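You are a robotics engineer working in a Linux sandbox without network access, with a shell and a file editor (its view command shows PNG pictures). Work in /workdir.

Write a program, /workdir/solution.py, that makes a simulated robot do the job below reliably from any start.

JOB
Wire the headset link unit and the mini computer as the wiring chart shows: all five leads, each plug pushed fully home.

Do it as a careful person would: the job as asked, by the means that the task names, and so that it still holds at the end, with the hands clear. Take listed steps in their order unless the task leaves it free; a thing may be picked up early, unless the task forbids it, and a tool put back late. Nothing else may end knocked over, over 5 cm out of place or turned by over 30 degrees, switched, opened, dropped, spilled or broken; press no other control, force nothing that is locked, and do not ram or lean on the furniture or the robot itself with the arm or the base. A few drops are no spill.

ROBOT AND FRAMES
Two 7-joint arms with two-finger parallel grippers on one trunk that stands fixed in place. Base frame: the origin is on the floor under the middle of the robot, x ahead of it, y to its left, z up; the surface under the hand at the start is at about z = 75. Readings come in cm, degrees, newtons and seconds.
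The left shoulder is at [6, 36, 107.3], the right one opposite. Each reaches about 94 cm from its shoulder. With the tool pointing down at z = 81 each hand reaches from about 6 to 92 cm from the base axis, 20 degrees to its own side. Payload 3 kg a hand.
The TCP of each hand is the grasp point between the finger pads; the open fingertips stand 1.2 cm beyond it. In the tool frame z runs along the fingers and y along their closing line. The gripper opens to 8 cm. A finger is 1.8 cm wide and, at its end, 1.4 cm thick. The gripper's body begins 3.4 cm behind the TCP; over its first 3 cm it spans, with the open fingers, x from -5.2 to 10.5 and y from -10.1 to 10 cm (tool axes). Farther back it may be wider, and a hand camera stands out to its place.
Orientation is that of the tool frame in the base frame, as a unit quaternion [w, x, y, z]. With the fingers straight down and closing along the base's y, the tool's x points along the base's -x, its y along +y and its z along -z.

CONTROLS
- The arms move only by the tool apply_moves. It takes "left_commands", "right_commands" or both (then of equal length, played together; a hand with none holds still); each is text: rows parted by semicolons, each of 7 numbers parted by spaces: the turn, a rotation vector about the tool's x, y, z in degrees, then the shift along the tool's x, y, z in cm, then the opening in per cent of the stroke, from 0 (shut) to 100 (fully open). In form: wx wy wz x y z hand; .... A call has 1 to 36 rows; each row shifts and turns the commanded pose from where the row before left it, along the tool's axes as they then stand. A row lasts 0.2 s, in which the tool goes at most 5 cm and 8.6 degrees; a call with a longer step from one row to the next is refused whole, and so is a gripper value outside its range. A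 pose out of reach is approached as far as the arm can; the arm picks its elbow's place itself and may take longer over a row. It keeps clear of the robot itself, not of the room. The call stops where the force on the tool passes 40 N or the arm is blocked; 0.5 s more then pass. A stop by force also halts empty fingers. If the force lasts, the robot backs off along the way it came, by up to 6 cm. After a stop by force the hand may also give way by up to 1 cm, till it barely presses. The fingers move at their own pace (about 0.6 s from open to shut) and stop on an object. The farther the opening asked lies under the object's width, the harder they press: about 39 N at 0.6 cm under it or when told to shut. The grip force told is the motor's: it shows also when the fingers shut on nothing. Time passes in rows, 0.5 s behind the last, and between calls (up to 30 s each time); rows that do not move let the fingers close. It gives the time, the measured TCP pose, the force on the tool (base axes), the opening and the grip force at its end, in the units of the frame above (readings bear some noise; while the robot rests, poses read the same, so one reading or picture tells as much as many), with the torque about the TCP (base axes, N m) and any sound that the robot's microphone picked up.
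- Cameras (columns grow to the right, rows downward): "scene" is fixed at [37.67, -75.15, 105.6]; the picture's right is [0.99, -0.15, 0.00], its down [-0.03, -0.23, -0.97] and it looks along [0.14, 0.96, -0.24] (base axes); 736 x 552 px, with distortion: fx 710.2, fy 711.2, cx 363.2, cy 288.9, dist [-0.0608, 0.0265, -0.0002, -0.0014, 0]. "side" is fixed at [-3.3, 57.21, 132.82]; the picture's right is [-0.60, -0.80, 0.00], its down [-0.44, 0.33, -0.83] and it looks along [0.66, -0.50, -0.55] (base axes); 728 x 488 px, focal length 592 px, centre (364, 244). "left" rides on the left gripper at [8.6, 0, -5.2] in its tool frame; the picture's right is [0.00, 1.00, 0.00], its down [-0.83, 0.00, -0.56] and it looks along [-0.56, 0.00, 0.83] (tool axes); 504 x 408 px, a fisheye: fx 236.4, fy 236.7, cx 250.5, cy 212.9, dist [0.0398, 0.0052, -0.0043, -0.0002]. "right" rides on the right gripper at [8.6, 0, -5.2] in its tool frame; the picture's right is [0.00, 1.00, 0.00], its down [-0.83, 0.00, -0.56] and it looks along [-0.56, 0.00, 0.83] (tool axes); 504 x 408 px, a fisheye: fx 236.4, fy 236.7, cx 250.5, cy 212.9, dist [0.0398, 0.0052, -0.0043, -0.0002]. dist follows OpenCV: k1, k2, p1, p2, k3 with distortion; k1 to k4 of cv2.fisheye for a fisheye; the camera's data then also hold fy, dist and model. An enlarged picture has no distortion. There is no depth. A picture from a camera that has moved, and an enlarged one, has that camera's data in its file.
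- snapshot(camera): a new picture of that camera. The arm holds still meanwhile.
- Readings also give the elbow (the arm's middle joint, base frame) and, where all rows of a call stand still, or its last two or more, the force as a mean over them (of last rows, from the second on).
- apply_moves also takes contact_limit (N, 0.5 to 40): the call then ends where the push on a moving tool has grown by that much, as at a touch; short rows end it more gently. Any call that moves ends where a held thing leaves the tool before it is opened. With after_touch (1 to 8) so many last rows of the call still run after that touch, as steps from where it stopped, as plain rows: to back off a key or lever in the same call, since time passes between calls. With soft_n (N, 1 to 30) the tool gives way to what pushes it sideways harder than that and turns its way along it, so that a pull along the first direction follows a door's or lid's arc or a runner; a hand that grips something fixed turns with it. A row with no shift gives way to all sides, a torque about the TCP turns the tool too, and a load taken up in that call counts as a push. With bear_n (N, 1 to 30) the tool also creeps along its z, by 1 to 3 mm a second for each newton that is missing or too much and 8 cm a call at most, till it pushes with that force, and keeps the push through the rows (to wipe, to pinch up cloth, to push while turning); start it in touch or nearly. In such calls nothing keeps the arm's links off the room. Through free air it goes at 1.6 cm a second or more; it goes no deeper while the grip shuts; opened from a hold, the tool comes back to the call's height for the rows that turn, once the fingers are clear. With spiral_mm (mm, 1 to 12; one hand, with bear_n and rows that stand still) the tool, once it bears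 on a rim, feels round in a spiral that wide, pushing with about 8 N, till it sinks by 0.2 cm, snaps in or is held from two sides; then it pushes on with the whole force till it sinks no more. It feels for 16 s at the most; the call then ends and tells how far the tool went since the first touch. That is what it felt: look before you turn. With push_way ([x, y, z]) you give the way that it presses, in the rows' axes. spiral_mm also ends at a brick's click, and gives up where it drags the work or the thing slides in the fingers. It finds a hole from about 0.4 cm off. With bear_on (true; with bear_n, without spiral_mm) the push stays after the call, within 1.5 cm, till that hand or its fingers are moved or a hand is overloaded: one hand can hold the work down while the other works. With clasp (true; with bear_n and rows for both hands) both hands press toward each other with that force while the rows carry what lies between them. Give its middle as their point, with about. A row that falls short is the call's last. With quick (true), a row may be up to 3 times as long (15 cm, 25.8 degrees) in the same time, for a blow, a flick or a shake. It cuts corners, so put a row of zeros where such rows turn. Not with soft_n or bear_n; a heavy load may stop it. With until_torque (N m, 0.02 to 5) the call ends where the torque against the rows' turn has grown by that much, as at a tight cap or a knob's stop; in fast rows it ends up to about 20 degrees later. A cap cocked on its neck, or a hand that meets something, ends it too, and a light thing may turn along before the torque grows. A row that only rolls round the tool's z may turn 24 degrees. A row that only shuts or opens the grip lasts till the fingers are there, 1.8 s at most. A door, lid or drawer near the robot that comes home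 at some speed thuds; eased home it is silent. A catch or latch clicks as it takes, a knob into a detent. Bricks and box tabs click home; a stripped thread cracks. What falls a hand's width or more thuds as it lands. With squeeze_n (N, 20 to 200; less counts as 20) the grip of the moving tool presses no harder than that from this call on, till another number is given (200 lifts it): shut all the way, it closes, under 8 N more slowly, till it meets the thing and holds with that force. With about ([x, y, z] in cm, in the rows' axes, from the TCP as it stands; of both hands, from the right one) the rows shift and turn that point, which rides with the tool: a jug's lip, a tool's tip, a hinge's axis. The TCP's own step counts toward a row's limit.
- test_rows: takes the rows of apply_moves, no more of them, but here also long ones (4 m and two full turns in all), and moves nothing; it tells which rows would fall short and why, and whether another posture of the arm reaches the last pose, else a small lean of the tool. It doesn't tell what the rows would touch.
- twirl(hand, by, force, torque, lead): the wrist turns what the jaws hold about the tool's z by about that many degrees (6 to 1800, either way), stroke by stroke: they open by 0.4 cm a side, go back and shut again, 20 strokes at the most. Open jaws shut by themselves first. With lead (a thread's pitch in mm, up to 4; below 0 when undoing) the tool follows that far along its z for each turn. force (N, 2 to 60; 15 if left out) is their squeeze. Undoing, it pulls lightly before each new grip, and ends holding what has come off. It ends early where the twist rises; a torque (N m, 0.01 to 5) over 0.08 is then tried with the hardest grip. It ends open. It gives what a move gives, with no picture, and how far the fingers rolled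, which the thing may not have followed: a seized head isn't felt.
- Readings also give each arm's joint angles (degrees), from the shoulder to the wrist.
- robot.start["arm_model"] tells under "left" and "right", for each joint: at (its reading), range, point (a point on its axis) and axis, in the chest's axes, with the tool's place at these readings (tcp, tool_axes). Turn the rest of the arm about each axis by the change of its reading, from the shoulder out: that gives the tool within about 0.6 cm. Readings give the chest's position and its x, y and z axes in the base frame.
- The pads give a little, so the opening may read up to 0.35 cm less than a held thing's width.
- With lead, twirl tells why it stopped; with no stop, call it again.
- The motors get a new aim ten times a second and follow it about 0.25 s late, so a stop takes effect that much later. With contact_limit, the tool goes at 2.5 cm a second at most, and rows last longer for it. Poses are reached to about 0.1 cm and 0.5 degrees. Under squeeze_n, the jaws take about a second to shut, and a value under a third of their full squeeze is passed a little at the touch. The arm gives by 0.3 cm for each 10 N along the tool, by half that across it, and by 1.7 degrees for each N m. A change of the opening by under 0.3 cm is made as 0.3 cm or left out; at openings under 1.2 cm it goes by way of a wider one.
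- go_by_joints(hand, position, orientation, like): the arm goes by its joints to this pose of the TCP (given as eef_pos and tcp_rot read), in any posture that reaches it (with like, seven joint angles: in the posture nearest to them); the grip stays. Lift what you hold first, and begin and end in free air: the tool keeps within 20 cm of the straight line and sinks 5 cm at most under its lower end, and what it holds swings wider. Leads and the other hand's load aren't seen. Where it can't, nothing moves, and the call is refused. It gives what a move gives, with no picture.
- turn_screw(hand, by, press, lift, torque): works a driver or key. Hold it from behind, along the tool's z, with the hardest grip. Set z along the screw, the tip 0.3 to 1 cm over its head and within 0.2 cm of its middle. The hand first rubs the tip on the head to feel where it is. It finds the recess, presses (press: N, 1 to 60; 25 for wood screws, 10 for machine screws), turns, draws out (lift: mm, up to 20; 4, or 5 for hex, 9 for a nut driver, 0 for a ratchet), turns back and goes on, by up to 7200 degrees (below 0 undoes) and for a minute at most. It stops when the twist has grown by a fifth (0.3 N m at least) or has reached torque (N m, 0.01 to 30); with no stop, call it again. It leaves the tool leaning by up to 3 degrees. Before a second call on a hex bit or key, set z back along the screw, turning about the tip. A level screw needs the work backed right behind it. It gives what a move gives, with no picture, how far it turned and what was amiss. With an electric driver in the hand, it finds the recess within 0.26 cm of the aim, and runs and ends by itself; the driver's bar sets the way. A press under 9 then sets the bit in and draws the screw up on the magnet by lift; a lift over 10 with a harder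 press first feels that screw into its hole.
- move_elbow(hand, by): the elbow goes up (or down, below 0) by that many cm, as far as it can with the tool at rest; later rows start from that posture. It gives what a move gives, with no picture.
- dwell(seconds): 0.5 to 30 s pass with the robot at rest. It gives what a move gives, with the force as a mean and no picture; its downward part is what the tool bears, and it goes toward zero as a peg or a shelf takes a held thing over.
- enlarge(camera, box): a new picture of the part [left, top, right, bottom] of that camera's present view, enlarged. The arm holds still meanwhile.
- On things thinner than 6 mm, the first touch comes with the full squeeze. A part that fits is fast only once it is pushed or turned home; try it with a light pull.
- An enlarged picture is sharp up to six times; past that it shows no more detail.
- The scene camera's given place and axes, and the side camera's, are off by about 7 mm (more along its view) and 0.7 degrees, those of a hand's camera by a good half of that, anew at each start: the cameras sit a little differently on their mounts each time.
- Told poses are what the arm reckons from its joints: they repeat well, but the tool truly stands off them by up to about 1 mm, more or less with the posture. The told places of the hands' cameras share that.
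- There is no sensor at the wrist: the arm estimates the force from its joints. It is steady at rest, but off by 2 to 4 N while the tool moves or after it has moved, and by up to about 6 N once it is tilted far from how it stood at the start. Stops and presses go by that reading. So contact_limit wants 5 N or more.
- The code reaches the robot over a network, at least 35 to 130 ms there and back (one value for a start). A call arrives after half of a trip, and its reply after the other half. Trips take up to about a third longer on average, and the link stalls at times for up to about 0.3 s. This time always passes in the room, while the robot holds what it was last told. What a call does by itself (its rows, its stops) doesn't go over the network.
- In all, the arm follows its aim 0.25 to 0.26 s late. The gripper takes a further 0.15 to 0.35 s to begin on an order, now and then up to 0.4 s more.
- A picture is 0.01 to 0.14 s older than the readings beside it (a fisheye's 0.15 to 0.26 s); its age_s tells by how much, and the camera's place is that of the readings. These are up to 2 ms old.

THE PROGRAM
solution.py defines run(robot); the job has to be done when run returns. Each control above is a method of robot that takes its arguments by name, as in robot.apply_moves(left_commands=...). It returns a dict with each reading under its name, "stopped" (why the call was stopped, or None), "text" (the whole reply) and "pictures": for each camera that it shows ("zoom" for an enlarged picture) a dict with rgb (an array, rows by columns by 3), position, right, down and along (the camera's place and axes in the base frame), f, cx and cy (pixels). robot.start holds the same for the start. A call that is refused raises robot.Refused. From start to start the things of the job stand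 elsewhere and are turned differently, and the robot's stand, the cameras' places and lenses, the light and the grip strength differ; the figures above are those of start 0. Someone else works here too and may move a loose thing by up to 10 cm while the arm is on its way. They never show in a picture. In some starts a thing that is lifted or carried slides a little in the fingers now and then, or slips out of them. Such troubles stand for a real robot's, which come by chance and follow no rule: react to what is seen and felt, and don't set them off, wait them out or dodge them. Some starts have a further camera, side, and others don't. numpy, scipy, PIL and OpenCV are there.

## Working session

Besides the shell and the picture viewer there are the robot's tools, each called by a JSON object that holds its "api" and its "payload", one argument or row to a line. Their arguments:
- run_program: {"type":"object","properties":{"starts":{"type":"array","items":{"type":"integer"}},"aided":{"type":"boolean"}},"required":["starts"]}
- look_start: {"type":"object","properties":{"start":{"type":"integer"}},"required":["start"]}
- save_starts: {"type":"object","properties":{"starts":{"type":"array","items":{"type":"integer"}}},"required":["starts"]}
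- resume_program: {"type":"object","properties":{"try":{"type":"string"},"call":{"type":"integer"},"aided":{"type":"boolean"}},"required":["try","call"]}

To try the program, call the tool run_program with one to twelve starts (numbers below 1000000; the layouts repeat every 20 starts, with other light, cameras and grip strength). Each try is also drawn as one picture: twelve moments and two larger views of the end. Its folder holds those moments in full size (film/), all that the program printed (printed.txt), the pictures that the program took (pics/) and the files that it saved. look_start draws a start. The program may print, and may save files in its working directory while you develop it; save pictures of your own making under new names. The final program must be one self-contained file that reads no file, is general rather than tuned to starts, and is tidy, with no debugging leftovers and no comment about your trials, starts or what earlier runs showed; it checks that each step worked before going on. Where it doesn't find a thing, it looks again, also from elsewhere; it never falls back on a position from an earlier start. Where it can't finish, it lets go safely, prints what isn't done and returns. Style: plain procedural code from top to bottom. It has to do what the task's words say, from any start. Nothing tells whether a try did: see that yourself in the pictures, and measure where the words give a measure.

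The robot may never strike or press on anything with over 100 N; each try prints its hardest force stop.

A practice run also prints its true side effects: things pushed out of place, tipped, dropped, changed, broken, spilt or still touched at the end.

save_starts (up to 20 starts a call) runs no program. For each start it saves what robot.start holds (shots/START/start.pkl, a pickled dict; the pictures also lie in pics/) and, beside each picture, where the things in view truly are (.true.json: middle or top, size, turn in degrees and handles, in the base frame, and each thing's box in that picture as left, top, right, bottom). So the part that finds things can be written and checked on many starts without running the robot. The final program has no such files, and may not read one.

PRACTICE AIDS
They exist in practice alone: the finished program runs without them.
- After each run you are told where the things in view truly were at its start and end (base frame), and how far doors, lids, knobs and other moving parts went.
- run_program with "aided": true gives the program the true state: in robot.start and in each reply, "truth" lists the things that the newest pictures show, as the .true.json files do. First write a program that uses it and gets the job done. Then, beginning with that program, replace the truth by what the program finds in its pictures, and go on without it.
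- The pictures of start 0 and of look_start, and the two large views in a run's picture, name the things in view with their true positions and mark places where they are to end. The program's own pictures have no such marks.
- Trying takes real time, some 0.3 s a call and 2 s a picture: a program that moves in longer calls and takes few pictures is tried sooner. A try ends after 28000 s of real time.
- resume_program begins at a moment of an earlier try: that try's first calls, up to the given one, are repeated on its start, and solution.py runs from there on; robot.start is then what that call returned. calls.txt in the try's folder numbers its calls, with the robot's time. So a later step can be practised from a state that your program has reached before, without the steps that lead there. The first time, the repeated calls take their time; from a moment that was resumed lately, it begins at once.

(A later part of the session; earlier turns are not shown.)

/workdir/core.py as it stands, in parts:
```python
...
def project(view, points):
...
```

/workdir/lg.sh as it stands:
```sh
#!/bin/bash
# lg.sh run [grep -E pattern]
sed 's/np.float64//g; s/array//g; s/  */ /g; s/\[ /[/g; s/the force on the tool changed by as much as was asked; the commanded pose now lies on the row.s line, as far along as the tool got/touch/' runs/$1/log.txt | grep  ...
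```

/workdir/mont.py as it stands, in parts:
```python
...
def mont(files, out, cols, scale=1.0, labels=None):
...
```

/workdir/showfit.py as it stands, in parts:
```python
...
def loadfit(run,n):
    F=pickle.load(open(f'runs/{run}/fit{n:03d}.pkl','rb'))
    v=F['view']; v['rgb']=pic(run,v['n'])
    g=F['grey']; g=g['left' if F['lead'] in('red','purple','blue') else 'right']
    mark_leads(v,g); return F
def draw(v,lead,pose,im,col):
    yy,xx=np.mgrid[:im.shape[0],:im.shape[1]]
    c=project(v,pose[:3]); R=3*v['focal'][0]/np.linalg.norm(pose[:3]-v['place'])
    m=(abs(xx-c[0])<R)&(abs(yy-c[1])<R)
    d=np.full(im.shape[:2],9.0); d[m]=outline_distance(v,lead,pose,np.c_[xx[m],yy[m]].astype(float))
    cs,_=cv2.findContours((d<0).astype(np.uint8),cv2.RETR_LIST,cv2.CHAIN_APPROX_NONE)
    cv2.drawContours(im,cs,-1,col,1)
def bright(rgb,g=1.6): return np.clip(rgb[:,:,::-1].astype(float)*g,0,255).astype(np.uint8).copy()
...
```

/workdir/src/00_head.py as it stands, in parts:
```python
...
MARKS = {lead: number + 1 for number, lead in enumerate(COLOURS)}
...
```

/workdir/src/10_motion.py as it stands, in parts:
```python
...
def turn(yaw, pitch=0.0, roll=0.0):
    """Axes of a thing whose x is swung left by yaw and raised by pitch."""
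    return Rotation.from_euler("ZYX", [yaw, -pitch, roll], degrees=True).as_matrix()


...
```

View /workdir/runs/013_start8/film.png

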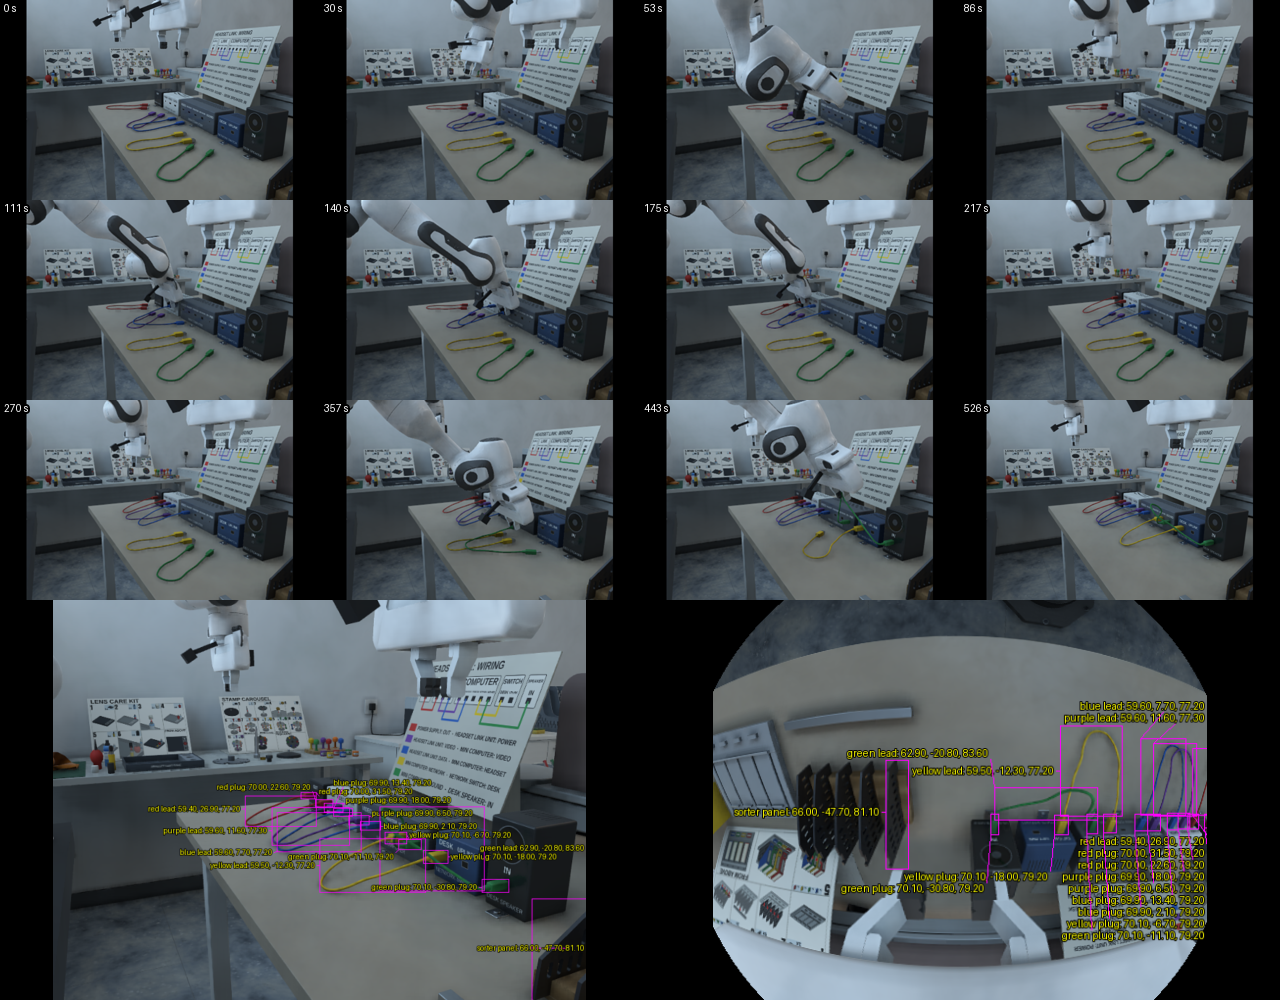

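```bash
cd /workdir && ./lg.sh 013_start8 . 190
```

```text
 6.8 #4 posture left -59 -37 68 130 36 70 -10
 18.0 #11 STOP left ['left hand out of reach, approached as far as the arm can: row 6 (row 6: joint 6, 7 at its end (1 is at the shoulder); short by 1.1 cm and 5.0 degrees)'] [-6.33 20.16 16
 18.8 #12 STOP left ['left hand out of reach, approached as far as the arm can: row 1 (row 1: joint 6, 7 at its end (1 is at the shoulder); short by 3.1 cm and 1.0 degrees)'] [-6.45 20.2 17.
 23.1 #13 posture left -59 -36 67 130 36 70 -11
 30.3 #19 calibrate left True [71.44 0.48 74.97] [-0.07 -0.29 0.55 -0.11 0.05 -0.18]
 36.4 #25 survey left [-9. 43.] r0+2 p0+2 b0+2 y0+1
 45.8 #29 posture right -59 -36 67 130 36 70 -11
 57.1 #36 STOP right ['right hand out of reach, approached as far as the arm can: row 6 (row 6: joint 6, 7 at its end (1 is at the shoulder); short by 1.2 cm and 5.0 degrees)'] [-6.39 -20.12
 57.9 #37 STOP right ['right hand out of reach, approached as far as the arm can: row 1 (row 1: joint 6, 7 at its end (1 is at the shoulder); short by 3.1 cm and 1.0 degrees)'] [-6.48 -20.14
 62.2 #38 posture right -59 -36 68 130 36 70 -10
 69.4 #44 calibrate right True [71.5 0.51 75.01] [0.45 0. -0.55 -0.65 0.04 -0.15]
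 75.6 #50 survey right [-43. 9.] b0+2 y0+2 g0+2
 83.5 #54 posture left -59 -36 67 131 36 70 -11
 90.0 #60 survey left [-8.22 15.97 0. ] p0+1 b0+2
 90.0 #60 state blue in [] [-4.2 0.8 0.6 2.1 -2.4 1.1] [-4.5 7. 0.6 4.6 -0.5 -2.2] todo ['link DATA', 'computer HEADSET']
 90.0 #61 plan link DATA (([-5.3, 7. , 1.6, 4.6, 18. , 0. ]), (3.4), (1.13), True)
 93.7 #63 near [0.04 0.08 -0. 0.02 -0.13 0.01] support 0.92
 99.2 #66 take True [0.08 0.01 0. ] 1.72 1.8 -106 -62 132 103 67 30 -6
 102.2 #68 held [-0.12 0.01 0.05 0.01 -0.12 -0.17]
 102.2 #68 socket link DATA [0.01 0.01] width 1.72
 110.7 #77 push 0.66:8 0.14:10 0.16:14 0.29:11* 0.11:18 0.00:26 F [-4. 0. 0.] -111 -58 130 105 67 31 -18
 110.7 #77 plug_in link DATA True
 118.9 #85 survey left [-8.17 21.9 0. ] p0+2 b1+1
 118.9 #85 state blue in [0.06] [-4. 1. 0.5 -12.4 0.9 1.4] todo ['computer HEADSET']
 118.9 #86 plan computer HEADSET (([-4.8, 1.2, 1.6, -12.4, 18. , 0. ]), (3.4), (1.2), True)
 122.9 #88 near [-0.05 0.11 -0. -0.24 -0.31 -0.03] support 0.96
 128.2 #91 take True [0.08 0.01 -0.07] 1.72 1.8 -109 -62 137 97 66 28 -19
 131.0 #93 held [-0.09 0.03 0.07 0.03 0.1 -0.23]
 131.0 #93 socket computer HEADSET [0.01 0.03] width 1.72
 138.7 #101 push 0.69:7 0.15:11 0.24:12 0.25:13* 0.00:20 F [-5. 2. -2.] -106 -64 128 93 60 36 -1
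 138.7 #101 plug_in computer HEADSET True
 148.9 #109 survey left [-7.4 21.85 0. ] p0+2 b2+0
 148.9 #109 state blue in [0.04 0.14] todo []
 156.4 #115 survey left [18.16 41.74 0. ] r0+2 p0+1
 156.4 #115 state red in [] [-6. 32.7 0.7 -25.6 -1.9 9.3] [-8.8 27.1 0.7 -26. -2.9 -0.7] todo ['link POWER', 'supply OUT']
 156.4 #116 plan link POWER (([-9.5, 27.5, 1.6, -26. , 18. , 0. ]), (2.9), (1.2), True)
 160.3 #118 near [0.01 0.03 -0. 0.19 -0.23 -0.02] support 1.00
 165.8 #121 take True [0.11 -0.12 -0.11] 1.22 1.3 -128 -44 141 122 88 26 -83
 169.0 #123 held [-0.11 0.01 0.06 -0.02 -0.51 -0.42]
 169.0 #123 socket link POWER [0.01 0.01] width 1.22
 177.5 #132 push 0.72:7 0.09:10 0.13:15 0.37:12* 0.06:18 0.01:27 F [-4. -1. 1.] -119 -53 133 110 71 28 -31
 177.5 #132 plug_in link POWER True
 186.2 #140 survey left [13.1 41.71 0. ] r1+1 p0+2 b0+1
 186.2 #140 state red in [-0.16] [-5.7 32.2 0.7 15.2 -1.6 3.1] todo ['supply OUT']
 186.2 #141 plan supply OUT (([-6.8, 31.9, 1.6, 15.2, 29. , 0. ]), (2.9), (1.05), True)
 190.4 #143 near [-0.03 0.05 -0. -0.52 -0.36 0.02] support 0.96
 195.8 #146 take True [0.12 -0.15 -0.08] 1.21 1.3 -123 -54 138 117 106 12 -54
 198.6 #148 held [0.02 0.04 0.05 -0.02 0.39 -0.09]
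 198.6 #148 socket supply OUT [0.04 0.05] width 1.21
 207.1 #157 push 0.74:4 0.12:8 0.15:13 0.25:12 0.17:15* 0.01:22 F [-3. -1. -0.] -126 -51 135 114 99 20 -65
 207.1 #157 plug_in supply OUT True
 215.8 #165 survey left [13.08 40. 0. ] r2+0 p0+2 b0+1
 215.8 #165 state red in [0.09 -0.31] todo ['link POWER']
 215.8 #166 plan link POWER (([-2.4, 22.1, 4.6, 0.1, 18. , 0. ]), (2.9), (1.2), True)
 219.2 #168 near [0.27 0.03 -0. -0.51 -0.28 0.02] support 0.96
 224.7 #171 take True [0.09 0. -0.05] 1.26 1.3 -121 -53 134 110 70 27 -31
 227.0 #174 push 0.01:7 0.03:15 F [-6. 3. 0.] -121 -53 134 110 70 27 -31
 236.1 #182 survey left [13.07 39.95 0. ] r2+0 p0+2 b0+1
 236.1 #182 state red in [0.13 -0.17] todo []
 242.6 #188 survey left [4.03 26.01 0. ] r1+0 p0+2 b1+0
 242.6 #188 state purple in [] [-8.8 17. 0.7 32.8 -0.5 -1.8] [-6.4 13. 0.6 35.3 -0.9 0.8] todo ['computer VIDEO', 'link VIDEO']
 242.6 #189 plan computer VIDEO (([-7.4, 12.3, 1.6, 35.3, 18. , 0. ]), (3.1), (-2.6), False)
 242.6 #190 plan link VIDEO (([-9.5, 16.6, 1.6, 32.8, 18. , 0. ]), (3.1), (0.92), True)
 247.8 #192 near [0.01 0.09 -0. -0.94 -0.31 -0.05] support 0.96
 253.3 #195 take True [0.1 -0.22 -0.08] 2.01 2.1 -103 -59 129 117 64 27 18
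 256.7 #197 held [-0.02 0.02 0.04 -0.01 -0.18 -0.2 ]
 256.7 #197 socket link VIDEO [0.01 0.02] width 2.01
 265.2 #206 push 0.69:7 0.08:12 0.15:15 0.23:16 0.22:17* 0.00:27 F [-5. -1. 3.] -119 -52 136 109 63 25 -22
 265.2 #206 plug_in link VIDEO True
 274.0 #214 survey left [3.97 26.5 0. ] r1+0 p1+1 b1+0
 274.0 #214 state purple in [0.01] [-4. 12.7 0.7 3.6 -7.4 0.8] todo ['computer VIDEO']
 274.0 #215 plan computer VIDEO (([-5.1, 12.7, 1.6, 3.6, 16.6, 0. ]), (3.7), (-2.53), False)
 274.0 #215 PINCH {'pose': ([-17.13, 13.53, 1.25, -13.54, 0. , 0. ]), 'opening': (2.0), 'score': (0.5999999999999999), 'way': ([-0.97, 0.23, 0. ])}
 282.1 #218 STOP left stopped in row 7 (left hand): touch [-17.04 13.25 1.28 -13.67 0.1 0.13] goal [-17.13 13.53 1.25 -13.54 0. 0. ] F [-0.8 -0.4 -0.4] -107 -44 136 124 57 35 -27
 283.1 #219 take True [0.09 -0.28 0.03] 0.24 0.37 -107 -44 136 124 57 35 -27
 291.8 #224 posture left -59 -36 67 130 36 70 -11
 297.3 #230 survey left [3.73 26.49 0. ] r1+0 p1+1 b1+0
 297.3 #230 state purple in [0.] [-17.6 9.4 0.7 -76.2 5.2 -4.8] todo ['computer VIDEO']
 297.3 #231 plan computer VIDEO (([-18.2, 10.8, 1.6, -50.2, 29. , 0. ]), (4.9), (-0.16), True)
 302.3 #233 near [0.08 -0.03 -0. 0.45 0.14 -0.21] support 0.71
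 307.9 #236 take True [0.04 -0.04 0.04] 2.01 2.1 -107 -40 140 129 116 30 -114
 312.5 #238 held [0.35 0.04 0.05 -0.01 0.37 -0.95]
 312.5 #238 socket computer VIDEO [0.03 0.03] width 2.01
 320.9 #247 push 0.75:5 0.13:10 0.11:14 0.33:10* 0.08:16 0.03:24 F [-1. -1. -1.] -104 -61 132 104 71 19 -14
 320.9 #247 plug_in computer VIDEO True
 329.4 #255 survey left [-3. 26.48 0. ] r1+0 p2+0 b2+0
 329.4 #255 state purple in [0.01 0.06] todo []
 336.8 #259 posture right -59 -37 68 130 36 70 -10
 343.2 #265 survey right [-34.86 -11.46 0. ] b0+2 y0+1 g0+2
 343.2 #265 state green in [] [-9.9 -25.8 0.6 27.8 -4. -7.4] [-12.9 -20.3 0.6 28.6 -4.6 3.3] todo ['computer SOUND', 'speaker IN']
 343.2 #266 plan computer SOUND (([-13.6, -20.7, 1.6, 28.6, 18. , 0. ]), (2.8), (1.2), True)
 348.3 #268 near [0.06 0.09 -0. -0.22 -0.1 -0.05] support 0.96
 353.8 #271 take True [0.02 0.09 0.01] 1.1 1.2 -116 -43 141 126 92 23 -80
 357.4 #273 held [-0.05 0.03 0.07 -0.15 -1.08 -0.17]
 357.4 #273 socket computer SOUND [0.03 0.03] width 1.1
 366.6 #283 push 0.79:3 0.28:5 0.16:6 0.10:10 0.29:10 0.19:12* 0.01:19 F [-1. -0. -2.] -110 -59 130 103 67 31 -16
 366.6 #283 plug_in computer SOUND True
 375.1 #291 survey right [-34.77 -2.6 0. ] b0+2 y0+2 g1+1
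 375.1 #291 state green in [-0.09] [-9.1 -25.3 0.6 -39.1 -3.5 0.8] todo ['speaker IN']
 375.1 #292 plan speaker IN (([-10.2, -24.4, 1.6, -39.1, 29. , 0. ]), (2.8), (0.84), True)
 380.2 #294 near [0.04 -0.01 -0. -0.29 -0.28 -0.16] support 0.96
 385.8 #297 take True [-0.07 0.13 -0.08] 1.1 1.2 -100 -63 128 123 71 17 18
 389.2 #299 held [0.29 0.01 -0.01 -0.45 0.17 -0.23]
 389.2 #299 socket speaker IN [0.05 0.01] width 1.1
 400.1 #311 push 0.85:-0 0.21:1 0.19:3 0.26:4 0.14:7 0.10:12 0.26:11* 0.15:14 0.00:22 F [3. -1. -0.] -126 -50 136 115 100 18 -66
 400.1 #311 plug_in speaker IN True
 408.6 #319 survey right [-40.3 -2.54 0. ] b0+2 y0+2 g2+0
 408.6 #319 state green in [-0.07 0.15] todo []
 415.1 #325 survey right [-24.91 -0.67 0. ] b0+1 y0+2 g1+0
 415.1 #325 state yellow in [] [-10.8 -9.6 0.8 -3.9 -3.8 1.1] [-11.4 -15.9 0.8 -4. 0.6 -9.8] todo ['switch DESK', 'computer NETWORK']
 415.1 #326 plan switch DESK (([-12.3, -16. , 1.6, 22. , 29. , 0. ]), (4.4), (0.03), True)
 420.1 #328 near [0.14 0.13 -0. 0.35 -0.13 0.01] support 0.96
 425.7 #331 take True [-0.06 0.16 -0.03] 1.53 1.6 -111 -47 141 120 118 18 -90
 428.9 #333 held [-0.02 0.03 0.01 0.01 0.16 -0.29]
 428.9 #333 socket switch DESK [0. 0.] width 1.53
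 438.9 #344 push 0.75:5 0.24:6 0.17:10 0.14:15 0.11:16 0.27:15* 0.07:24 0.01:29 F [3. 1. -1.] -114 -55 135 110 87 16 -40
 438.9 #344 plug_in switch DESK True
 444.9 #347 STOP right stopped in row 3 (right hand): the force on the tool passed its limit at 66 N (the readings are from after the stop); the commanded pose is now the measured one [-9.7 
 446.2 #348 STOP right stopped in row 2 (right hand): the force on the tool passed its limit at 48 N (the readings are from after the stop); the commanded pose is now the measured one [-9.47
 447.3 #349 posture right -94 -40 112 126 57 36 -20
 450.1 #352 STOP right stopped in row 2 (right hand): the force on the tool passed its limit at 40 N (the readings are from after the stop); the commanded pose is now the measured one [-1.33
 453.9 #354 posture right -59 -37 68 130 36 70 -10
 457.9 #358 survey right [-27.5 -0.62 0. ] b0+1 y1+1 g1+0
 457.9 #358 state yellow in [-0.24] [-10.4 -9.7 0.8 31.2 -1.4 -2.5] todo ['computer NETWORK']
 457.9 #359 plan computer NETWORK (([-11.1, -10.2, 1.6, 31.2, 18. , 0. ]), (3.2), (1.2), True)
 463.0 #361 near [0.12 0.14 0. -0.23 -0.23 -0.01] support 0.96
 468.6 #364 take True [-0.06 0.05 0.01] 1.51 1.6 -112 -48 143 116 81 22 -62
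 471.8 #366 held [-0.1 0.04 0.06 0.02 -0.23 -0.08]
 471.8 #366 socket computer NETWORK [0.02 0.02] width 1.51
 481.0 #376 push 0.87:3 0.21:2 0.13:7 0.12:10 0.15:13 0.29:12* 0.02:20 F [-2. 2. -1.] -108 -61 130 99 63 33 -8
 481.0 #376 plug_in computer NETWORK True
 489.3 #384 survey right [-27.54 1.8 0. ] b1+0 y2+0 g1+0
 489.3 #384 state yellow in [0. -0.4] todo ['switch DESK']
 489.3 #385 plan switch DESK (([-3. , -18.5, 4.6, -0.2, 29. , 0. ]), (3.2), (-2.06), False)
 493.8 #387 near [0.43 0.05 0. 0.04 -0.2 0.07] support 1.00
 499.4 #390 take True [-0.01 0. 0.11] 1.51 1.6 -119 -52 141 110 82 11 -39
 501.7 #393 push 0.00:6 0.00:13 F [2. -1. -1.] -119 -52 141 110 82 11 -39
 507.4 #396 STOP right stopped in row 4 (right hand): the force on the tool passed its limit at 46 N (the readings are from after the stop); the commanded pose is now the measured one [-10.1
 509.2 #397 STOP right stopped in row 2 (right hand): the force on the tool passed its limit at 45 N (the readings are from after the stop); the commanded pose is now the measured one [-9.61
 510.4 #398 posture right -94 -35 112 127 54 36 -21
 513.2 #401 STOP right stopped in row 2 (right hand): the force on the tool passed its limit at 40 N (the readings are from after the stop); the commanded pose is now the measured one [-0.65
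 517.2 #403 posture right -59 -37 68 130 36 70 -10
 521.2 #407 survey right [-27.54 1.82 0. ] b1+1 y2+0 g1+0
 521.2 #407 state yellow in [-0.05 -0.03] todo []
 526.1 #409 END real 623
```

```bash
cd /workdir && ls runs/013_start8/ runs/013_start8/film | head -70 | tr '\n' ' '; ls runs/013_start8/pics | grep -E '^(32|33|34|35)' | grep png | tr '\n' ' '; cat mont.py; ./lg.sh 013_start8 'STOP right st' 400
```

```text
runs/013_start8/: calls.txt film film.png fit063.pkl fit068.pkl fit088.pkl fit093.pkl fit118.pkl fit123.pkl fit143.pkl fit148.pkl fit168.pkl fit192.pkl fit197.pkl fit233.pkl fit238.pkl fit268.pkl fit273.pkl fit294.pkl fit299.pkl fit328.pkl fit333.pkl fit361.pkl fit366.pkl fit387.pkl log.txt pics printed.txt solution.py survey025.pkl survey050.pkl survey060.pkl survey085.pkl survey109.pkl survey115.pkl survey140.pkl survey165.pkl survey182.pkl survey188.pkl survey214.pkl survey230.pkl survey255.pkl survey265.pkl survey291.pkl survey319.pkl survey325.pkl survey358.pkl survey384.pkl survey407.pkl  runs/013_start8/film: 00_0s.png 01_30s.png 02_53s.png 03_86s.png 04_111s.png 05_140s.png 06_175s.png 07_217s.png 08_270s.png 09_357s.png 10_443s.png 11_526s.png 325_zoom.png 327_zoom.png 329_zoom.png 333_zoom.png 338_zoom.png 355_zoom.png 357_zoom.png 359_zoom.png import sys, cv2, numpy as np
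def mont(files, out, cols, scale=1.0, labels=None):
    ims=[cv2.imread(f) if isinstance(f,str) else f for f in files]
    h=max(i.shape[0] for i in ims); w=max(i.shape[1] for i in ims)
    rows=(len(ims)+cols-1)//cols
    M=np.zeros((rows*h,cols*w,3),np.uint8)
    for k,i in enumerate(ims):
        i=i.copy()
        if labels: cv2.putText(i,str(labels[k]),(4,18),0,0.6,(0,255,255),2)
        M[k//cols*h:k//cols*h+i.shape[0],k%cols*w:k%cols*w+i.shape[1]]=i
    if scale!=1: M=cv2.resize(M,None,fx=scale,fy=scale,interpolation=cv2.INTER_AREA if scale<1 else cv2.INTER_CUBIC)
    cv2.imwrite(out,M)
if __name__=='__main__':
    out=sys.argv[1]; cols=int(sys.argv[2]); sc=float(sys.argv[3]); fs=sys.argv[4:]
    mont(fs,out,cols,sc,[f.split('/')[-1][:-4] for f in fs])
 444.9 #347 STOP right stopped in row 3 (right hand): the force on the tool passed its limit at 66 N (the readings are from after the stop); the commanded pose is now the measured one [-9.7 -19.16 15.33 0.48 16.79 -0.07] goal [-13.68 -22.06 21.36 0. -3. 0. ] F [3.7 2.6 -10.9] -94 -39 114 127 59 32 -20
 446.2 #348 STOP right stopped in row 2 (right hand): the force on the tool passed its limit at 48 N (the readings are from after the stop); the commanded pose is now the measured one [-9.47 -19.01 15.63 0.86 16.44 -0.36] goal [-9.7 -19.16 32. 0.48 16.79 -0.07] F [5.1 3.1 -14.1] -94 -39 114 126 58 33 -20
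 450.1 #352 STOP right stopped in row 2 (right hand): the force on the tool passed its limit at 40 N (the readings are from after the stop); the commanded pose is now the measured one [-1.33 -18.73 8.16 1.79 10.55 -0.62] goal [-6.35 -14.06 19.46 0. -17.42 0. ] F [-9. 0.4 -0.4] -115 -55 126 104 61 43 -20
 507.4 #396 STOP right stopped in row 4 (right hand): the force on the tool passed its limit at 46 N (the readings are from after the stop); the commanded pose is now the measured one [-10.14 -19.81 16.21 0.58 15.52 0.85] goal [-13.68 -20.86 21.36 0. -3. 0. ] F [4.1 -1.5 -7.6] -96 -34 115 128 53 31 -19
 509.2 #397 STOP right stopped in row 2 (right hand): the force on the tool passed its limit at 45 N (the readings are from after the stop); the commanded pose is now the measured one [-9.61 -19.81 16.57 0.79 15.52 1.05] goal [-10.14 -19.81 32. 0.58 15.52 0.85] F [2.7 -0.5 -7.6] -97 -34 115 127 53 32 -19
 513.2 #401 STOP right stopped in row 2 (right hand): the force on the tool passed its limit at 40 N (the readings are from after the stop); the commanded pose is now the measured one [-0.65 -17.08 8.68 1.57 7.8 0.58] goal [-6.35 -12.86 19.46 0. -17.42 0. ] F [-0.7 2.3 0.5] -117 -55 127 100 57 47 -17
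```

```bash
cd /workdir && python3 - <<'E'
import cv2,numpy as np
from mont import mont
r='runs/013_start8/'
a=cv2.imread(r+'film/10_443s.png'); print(a.shape)
a=cv2.resize(a[130:480,280:736],None,fx=2,fy=2,interpolation=cv2.INTER_CUBIC)
cv2.imwrite('v/a.png',np.clip(a*1.5,0,255).astype(np.uint8))
fs=[r+'pics/%d_zoom.png'%n for n in (327,333,338,357)]
mont([np.clip(cv2.imread(f)*1.4,0,255).astype(np.uint8) for f in fs],'v/b.png',2,0.7,[f[-12:] for f in fs])
E
sed -n '335,365p' runs/013_start8/calls.txt | cut -c1-150
```

```text
(400, 640, 3)
335 431.4 s apply_moves
336 432.6 s apply_moves
337 433.4 s apply_moves
338 434.2 s apply_moves
339 435.0 s apply_moves
340 435.8 s apply_moves
341 436.5 s apply_moves
342 437.3 s apply_moves
343 438.1 s apply_moves
344 438.9 s apply_moves
345 440.4 s apply_moves
346 442.7 s apply_moves
347 444.9 s apply_moves
348 446.2 s apply_moves
349 447.3 s go_by_joints
350 449.1 s apply_moves
351 449.2 s enlarge
352 450.1 s apply_moves
353 451.9 s apply_moves
354 453.9 s go_by_joints
355 456.1 s apply_moves
356 456.2 s enlarge
357 457.9 s apply_moves
358 458.0 s enlarge
359 460.0 s test_rows
360 463.0 s apply_moves
361 463.1 s enlarge
362 465.4 s apply_moves
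363 467.4 s apply_moves
364 468.6 s apply_moves
365 471.8 s apply_moves
```

View /workdir/v/a.png

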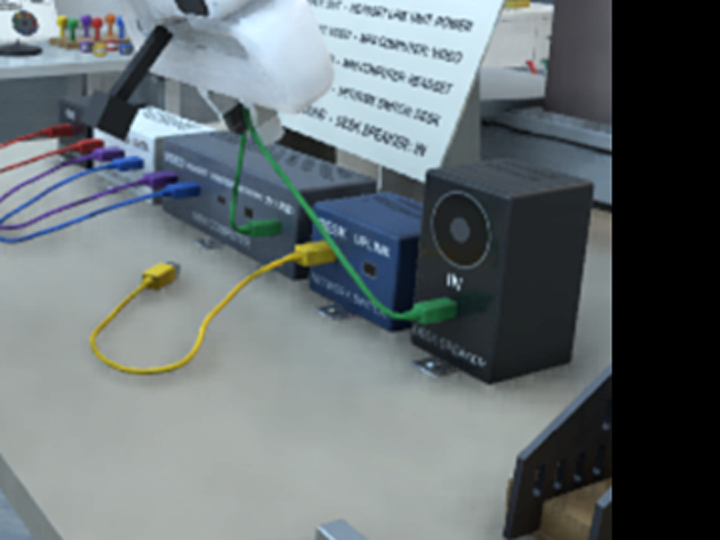

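View /workdir/v/b.png

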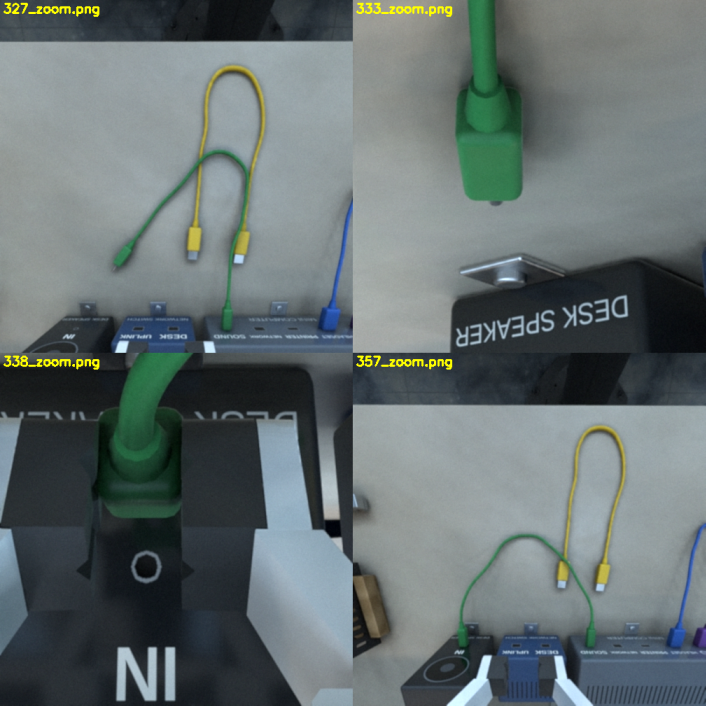

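```bash
cd /workdir && cat showfit.py; python3 showfit.py 013_start8 328 333 387
```

```text
import sys,pickle,glob,cv2,numpy as np
from core import *
from mont import mont
np.set_printoptions(suppress=True,linewidth=200,precision=2)
def pic(run,n):
    calls=[int(l.split()[0]) for l in open(f'runs/{run}/calls.txt') if 'enlarge' in l]
    files=sorted(glob.glob(f'runs/{run}/pics/*_zoom.png'),key=lambda f:int(f.split('/')[-1].split('_')[0]))
    return cv2.imread(files[calls.index(n)])[:,:,::-1].copy()
def loadfit(run,n):
    F=pickle.load(open(f'runs/{run}/fit{n:03d}.pkl','rb'))
    v=F['view']; v['rgb']=pic(run,v['n'])
    g=F['grey']; g=g['left' if F['lead'] in('red','purple','blue') else 'right']
    mark_leads(v,g); return F
def draw(v,lead,pose,im,col):
    yy,xx=np.mgrid[:im.shape[0],:im.shape[1]]
    c=project(v,pose[:3]); R=3*v['focal'][0]/np.linalg.norm(pose[:3]-v['place'])
    m=(abs(xx-c[0])<R)&(abs(yy-c[1])<R)
    d=np.full(im.shape[:2],9.0); d[m]=outline_distance(v,lead,pose,np.c_[xx[m],yy[m]].astype(float))
    cs,_=cv2.findContours((d<0).astype(np.uint8),cv2.RETR_LIST,cv2.CHAIN_APPROX_NONE)
    cv2.drawContours(im,cs,-1,col,1)
def bright(rgb,g=1.6): return np.clip(rgb[:,:,::-1].astype(float)*g,0,255).astype(np.uint8).copy()
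if __name__=='__main__':
    run=sys.argv[1]; ims=[]
    for n in map(int,sys.argv[2:]):
        F=loadfit(run,n); v=F['view']; im=bright(v['rgb'])
        draw(v,F['lead'],F['guess'],im,(0,255,255)); draw(v,F['lead'],F['fit'][0],im,(0,255,0))
        ims.append(im[::-1,::-1].copy())
    mont(ims,'v/a.png',3,1.0,sys.argv[2:])
```

View /workdir/v/a.png

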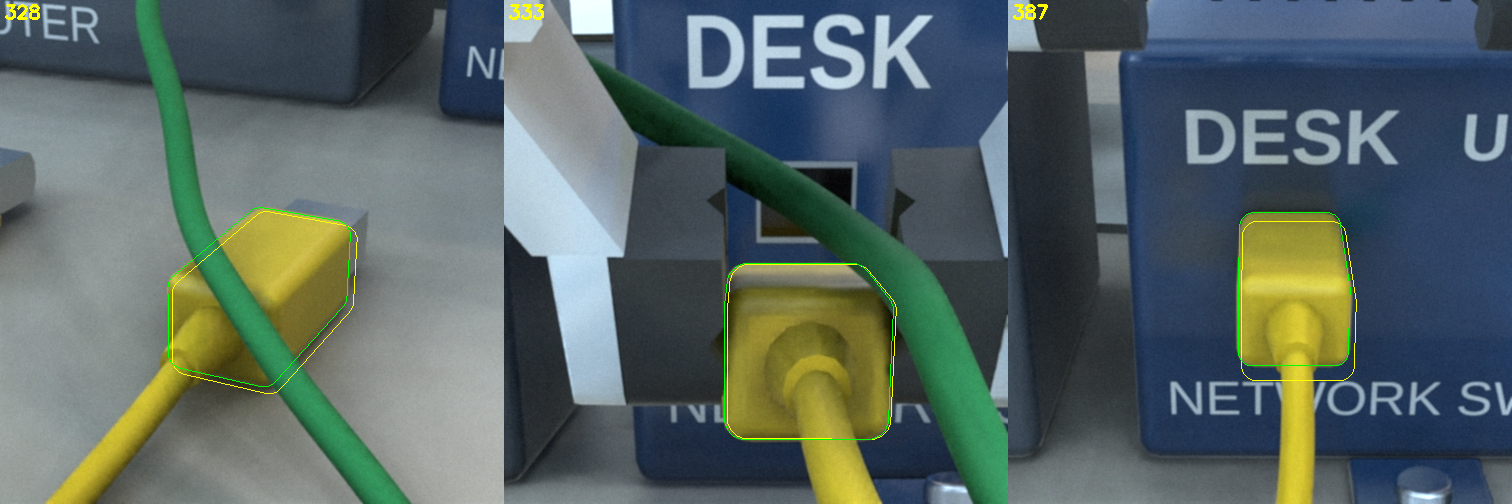

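```bash
cd /workdir && for s in 0 6 19; do echo == $s; ./lg.sh 013_start$s 'STOP|state.*in \[-?[0-9].*todo \[\]|PINCH|False|UNREACH|None|HEARD|SPIRAL|END' 170; done; ./lg.sh 013_start19 'push' 100
```

```text
== 0
 137.1 #103 state blue in [0.08 0.29] todo []
 207.1 #158 state purple in [0.08 0.16] todo []
 242.6 #185 held None
 242.6 #185 plug_in speaker IN False
 334.9 #252 state green in [-0.05 0.16] todo []
 410.6 #311 state red in [0.25 -0.24] todo []
 491.1 #374 state yellow in [0. -0.] todo []
 496.5 #376 END real 553
== 6
 125.5 #102 state red in [0.12 -0.07] todo []
 195.3 #160 state blue in [0.06 0.21] todo []
 252.0 #203 held None
 252.0 #203 plug_in speaker IN False
 304.0 #242 state green in [-0.04 0.22] todo []
 375.9 #301 state yellow in [-0.02 -0.08] todo []
 457.1 #363 state purple in [0.04 0.1 ] todo []
 462.0 #365 END real 521
== 19
 15.8 #11 STOP left ['left hand out of reach, approached as far as the arm can: row 5 (row 5: joint 3 at its end (1 is at the shoulder); short by 0.5 cm and 2.0 degrees)'
 136.3 #107 state blue in [-0.04 0.14] todo []
 215.0 #171 state green in [-0.1 0.25] todo []
 225.2 #180 plan computer VIDEO (([-14.9, 12. , 1.6, -24.6, 18. , 0. ]), (3.3), (-2.33), False)
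 254.4 #206 plan computer VIDEO (([-11.8, 7.2, 1.6, -37. , 18. , 0. ]), (3.7), (-2.42), False)
 254.4 #206 PINCH {'pose': ([-19.48, 14.48, 1.25, -57.54, 0. , 0. ]), 'opening': (2.0), 'score': (0.76), 'way': ([-0.54, 0.84, 0.04])}
 303.0 #232 STOP left stopped in row 2 (left hand): it sank and bears again, or is held from two sides; the commanded pose is now the measured one [-2.38 6.05 4.5 -2.21 6
 303.0 #232 SPIRAL ["left joints allow a turn about the tool's z of: [230.0, -120.0]", 'the left tool went since the first touch: [0.12, 0.09, 0.03]', 'stopped in row 2 (
 315.6 #245 state purple in [-0. 0.04] todo []
 364.0 #281 STOP left stopped in row 7 (left hand): touch [-18.32 29.21 1.47 75.41 17.88 -0.03] goal [-18.32 29.17 1.57 75.47 18. 0. ] F [0.5 -0.2 2.5] -95 -45 128 142 51
 387.1 #302 state red in [0.18 -0.13] todo []
 463.6 #364 state yellow in [0.04 -0.02] todo []
 467.9 #366 END real 562
 95.3 #72 push 0.66:6 0.12:8 0.11:13 0.37:10* 0.05:16 0.03:23 F [-2. -0. 1.] -120 -43 149 114 37 15 
 128.2 #99 push 0.71:6 0.16:14 0.12:15 0.15:18 0.36:16* 0.01:24 F [-2. 1. 2.] -99 -62 129 98 58 35 6
 171.1 #135 push 0.85:2 0.13:6 0.22:6 0.19:9 0.08:14 0.12:21 0.33:16* 0.11:21 0.01:32 F [-6. 1. 1.] 
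 204.9 #163 push 0.90:1 0.20:3 0.16:6 0.25:5 0.09:11 0.13:16 0.22:15 0.23:15* 0.00:25 F [-0. 0. -1.]
 246.5 #197 push 0.71:6 0.14:10 0.14:12 0.30:11* 0.06:17 0.00:25 F [0. -0. 1.] -105 -53 130 114 71 2
 296.4 #231 push 0.58:10 F [-4. 1. 2.] -105 -59 131 97 52 44 4
 306.8 #237 push 0.00:6 0.08:13 0.29:13* 0.04:20 F [-0. -0. 0.] -106 -59 131 96 52 46 2
 345.6 #268 push 0.74:5 0.14:9 0.11:13 0.16:15 0.28:15* 0.01:25 F [0. -1. -2.] -118 -46 137 113 51 3
 379.2 #294 push 0.81:4 0.10:8 0.11:13 0.10:18 0.30:16* 0.16:19 0.00:27 F [-2. -1. 3.] -127 -41 143 
 421.2 #330 push 0.82:1 0.22:3 0.12:6 0.23:10 0.24:11* 0.10:17 0.00:25 F [-4. -2. 2.] -102 -71 111 1
 455.1 #356 push 0.85:4 0.26:4 0.10:8 0.15:11 0.18:13 0.23:14* 0.00:24 F [-5. -0. -0.] -93 -70 115 1
```

```bash
cd /workdir && ./lg.sh 013_start0 . 170 | sed -n '/speaker IN/,/green in .*todo \[\]/p' | head -42; ./lg.sh 013_start6 . 170 | grep -B6 -A14 'held None'; python3 showfit.py 013_start0 185; cp v/a.png v/b.png; python3 showfit.py 013_start6 203; python3 mont.py v/c.png 2 1 v/b.png v/a.png;  python3 - <<'E'
import cv2,numpy as np
a=cv2.imread('/workdir/v/a.png')[:,:504]; b=cv2.imread('/workdir/v/b.png')[:,:504]
cv2.imwrite('/workdir/v/c.png',np.hstack([b,a]))
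E
```

```text
 217.1 #166 state green in [] [-14. -18.1 0.6 -31.9 3.1 2.4] [-17.1 -23.4 0.6 -31.6 5. -3.7] todo ['speaker IN', 'computer SOUND']
 217.1 #167 plan speaker IN (([-18.4, -22.6, 1.6, -31.6, 29. , 0. ]), (2.8), (0.95), True)
 222.2 #169 near [0.05 0. -0. -1.02 -0.3 -0.03] support 0.96
 227.8 #172 take True [-0.04 0.02 -0.01] 1.09 1.2 -93 -44 140 144 52 -3 35
 231.8 #174 held [0.23 -0.05 0.22 0.02 1.4 0.02]
 231.8 #174 socket speaker IN [0.04 0.01] width 1.09
 239.8 #182 push 0.74:3 0.00:8 0.01:16 0.00:24 0.01:31 F [-1. 0. 1.] -153 -32 163 136 -8 -14 23
 242.6 #185 held None
 242.6 #185 socket speaker IN [0. 0.] width 1.09
 242.6 #185 plug_in speaker IN False
 259.4 #196 survey right [-32.4 -9.08 0. ] b0+2 y0+1 g0+2
 259.4 #196 state green in [] [-17.1 -23.4 0.6 -29.9 1.5 -4.9] [-13.4 -17.7 0.6 -21.5 1.7 4.6] todo ['speaker IN', 'computer SOUND']
 259.4 #197 plan speaker IN (([-18.4, -22.7, 1.6, -29.9, 29. , 0. ]), (2.8), (0.95), True)
 265.6 #199 near [0.03 0.02 -0. -0.39 -0.25 0.03] support 0.96
 271.6 #202 take True [0.03 0.01 -0.01] 1.09 1.2 -97 -41 129 148 -27 -7 99
 275.6 #204 held [0.22 -0.03 -0.01 0.03 0.14 -0.01]
 275.6 #204 socket speaker IN [0.03 0.02] width 1.09
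 285.9 #215 push 0.94:0 0.17:2 0.22:2 0.16:6 0.10:8 0.33:7* 0.19:10 0.00:18 F [-5. -0. -1.] -145 -37 146 128 -55 -17 70
 285.9 #215 plug_in speaker IN True
 294.2 #219 posture right -48 -43 64 134 40 73 -6
 300.1 #225 survey right [-40.3 -8.71 0. ] b0+2 y0+1 g1+1
 300.1 #225 state green in [0.24] [-11.9 -17.6 0.7 51. -1.1 6.4] todo ['computer SOUND']
 300.1 #226 plan computer SOUND (([-12.5, -18.2, 1.6, 51. , 18. , 0. ]), (2.8), (1.2), True)
 305.5 #228 near [0.06 0.05 -0. -0.22 -0.1 -0.01] support 1.00
 311.3 #231 take True [0.02 0.07 -0.07] 1.11 1.2 -109 -41 141 127 92 27 -95
 316.0 #233 held [0.18 -0.03 -0.04 0.02 -0.08 -0.11]
 316.0 #233 socket computer SOUND [-0.01 0.02] width 1.11
 326.3 #244 push 0.90:2 0.18:4 0.25:4 0.16:7 0.17:11 0.24:10 0.18:12* 0.00:22 F [1. -0. -0.] -100 -58 128 108 68 31 -11
 326.3 #244 plug_in computer SOUND True
 334.9 #252 survey right [-40.34 -2.6 0. ] b0+2 y0+2 g2+0
 334.9 #252 state green in [-0.05 0.16] todo []
 228.5 #187 plug_in computer SOUND True
 237.2 #195 survey right [-36.27 -2.6 0. ] b0+2 y0+2 g1+1
 237.2 #195 state green in [-0.08] [-9.1 -26.9 0.6 -40.2 -1.1 0.2] todo ['speaker IN']
 237.2 #196 plan speaker IN (([-10.3, -26. , 1.6, -40.2, 29. , 0. ]), (2.8), (0.95), True)
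 242.4 #198 near [0.04 0.01 -0. 0.1 -0.34 -0. ] support 1.00
 247.9 #201 take True [0.01 0.05 0. ] 1.12 1.2 -73 -75 121 148 109 32 -1
 252.0 #203 held None
 252.0 #203 socket speaker IN [0. 0.] width 1.12
 252.0 #203 plug_in speaker IN False
 270.6 #214 survey right [-35.92 -2.59 0. ] b0+2 y0+2 g1+1
 270.6 #214 state green in [-0.03] [-9.1 -26.8 0.7 -44.6 -0.3 1.1] todo ['speaker IN']
 270.6 #215 plan speaker IN (([-10.2, -25.7, 1.6, -44.6, 29. , 0. ]), (2.8), (0.95), True)
 276.0 #217 near [0.05 -0.02 -0. 0.13 -0.32 0.01] support 1.00
 281.5 #220 take True [0.01 0.15 -0.06] 1.12 1.2 -78 -67 124 146 102 23 5
 285.6 #222 held [0.28 -0.02 -0.01 -0.02 0.3 0.27]
 285.6 #222 socket speaker IN [-0.01 -0.01] width 1.12
 295.9 #234 push 0.85:0 0.16:2 0.14:5 0.29:6 0.08:12 0.09:18 0.10:22 0.38:15* 0.00:25 F [2. -2. 2.] -94 -62 112 144 124 42 -76
 295.9 #234 plug_in speaker IN True
 304.0 #242 survey right [-40.3 -2.56 0. ] b0+1 y0+2 g2+0
 304.0 #242 state green in [-0.04 0.22] todo []
 310.9 #248 survey right [-21.68 1.45 0. ] b0+2 y0+2 g1+0
```

View /workdir/v/c.png

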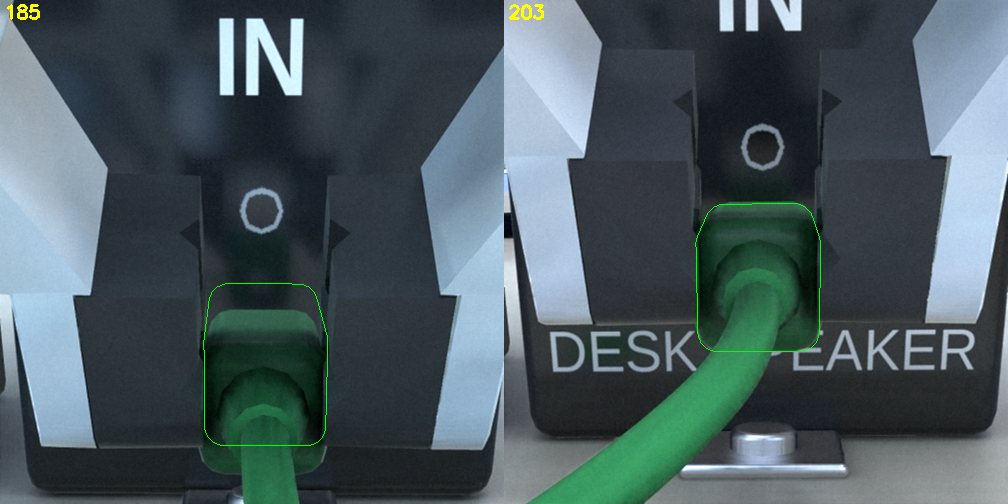

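```bash
cd /workdir && cat > t_h.py <<'E'
import sys,re
from showfit import *
def held_calls(run):
    return [int(re.search(r'#(\d+)',l).group(1)) for l in open(f'runs/{run}/log.txt') if '  held' in l]
if __name__=='__main__':
    ims=[];lab=[]
    for run,n in (('013_start0',174),('013_start0',185),('013_start6',203),('013_start8',299)):
        F=loadfit(run,n); v=F['view']; im=bright(v['rgb'],2.2)
        draw(v,F['lead'],F['guess'],im,(0,255,255)); draw(v,F['lead'],F['fit'][0],im,(0,255,0))
        t=np.clip(v['tints'][...,MARKS[F['lead']]-1]*200,0,255).astype(np.uint8); t=np.dstack([t,t,t]); t[v['marks']==MARKS[F['lead']],2]=255
        c=project(v,F['guess'][:3]).astype(int)
        sl=(slice(max(c[1]-150,0),c[1]+150),slice(c[0]-150,c[0]+150))
        ims+=[im[sl][::-1,::-1].copy(),t[sl][::-1,::-1].copy()]
        p=project(v,F['fit'][0][:3]+turn(*F['fit'][0][3:])@[-1.5,0.45,0]).astype(int); print(v['rgb'][p[1]-2:p[1]+3,p[0]-2:p[0]+3].mean((0,1)),F['grey'],v['place']-F['guess'][:3])
    mont(ims[::2]+ims[1::2],'v/a.png',4,1.1)
E
python3 t_h.py
```

```text
[ 4.56 17.8  10.88] {'left': array([104., 110., 110.]), 'right': array([ 95., 104., 108.])} [-11.88   0.05   1.96]
[ 7.68 23.52 15.56] {'left': array([104., 110., 110.]), 'right': array([ 95., 104., 108.])} [-12.04   0.12   2.03]
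[ 5.48 18.84  9.68] {'left': array([106., 112., 115.]), 'right': array([107., 110., 111.])} [-12.39  -0.04   1.2 ]
[ 3.28 10.84  5.64] {'left': array([114., 117., 117.]), 'right': array([108., 114., 114.])} [-12.12   0.49   1.63]
```

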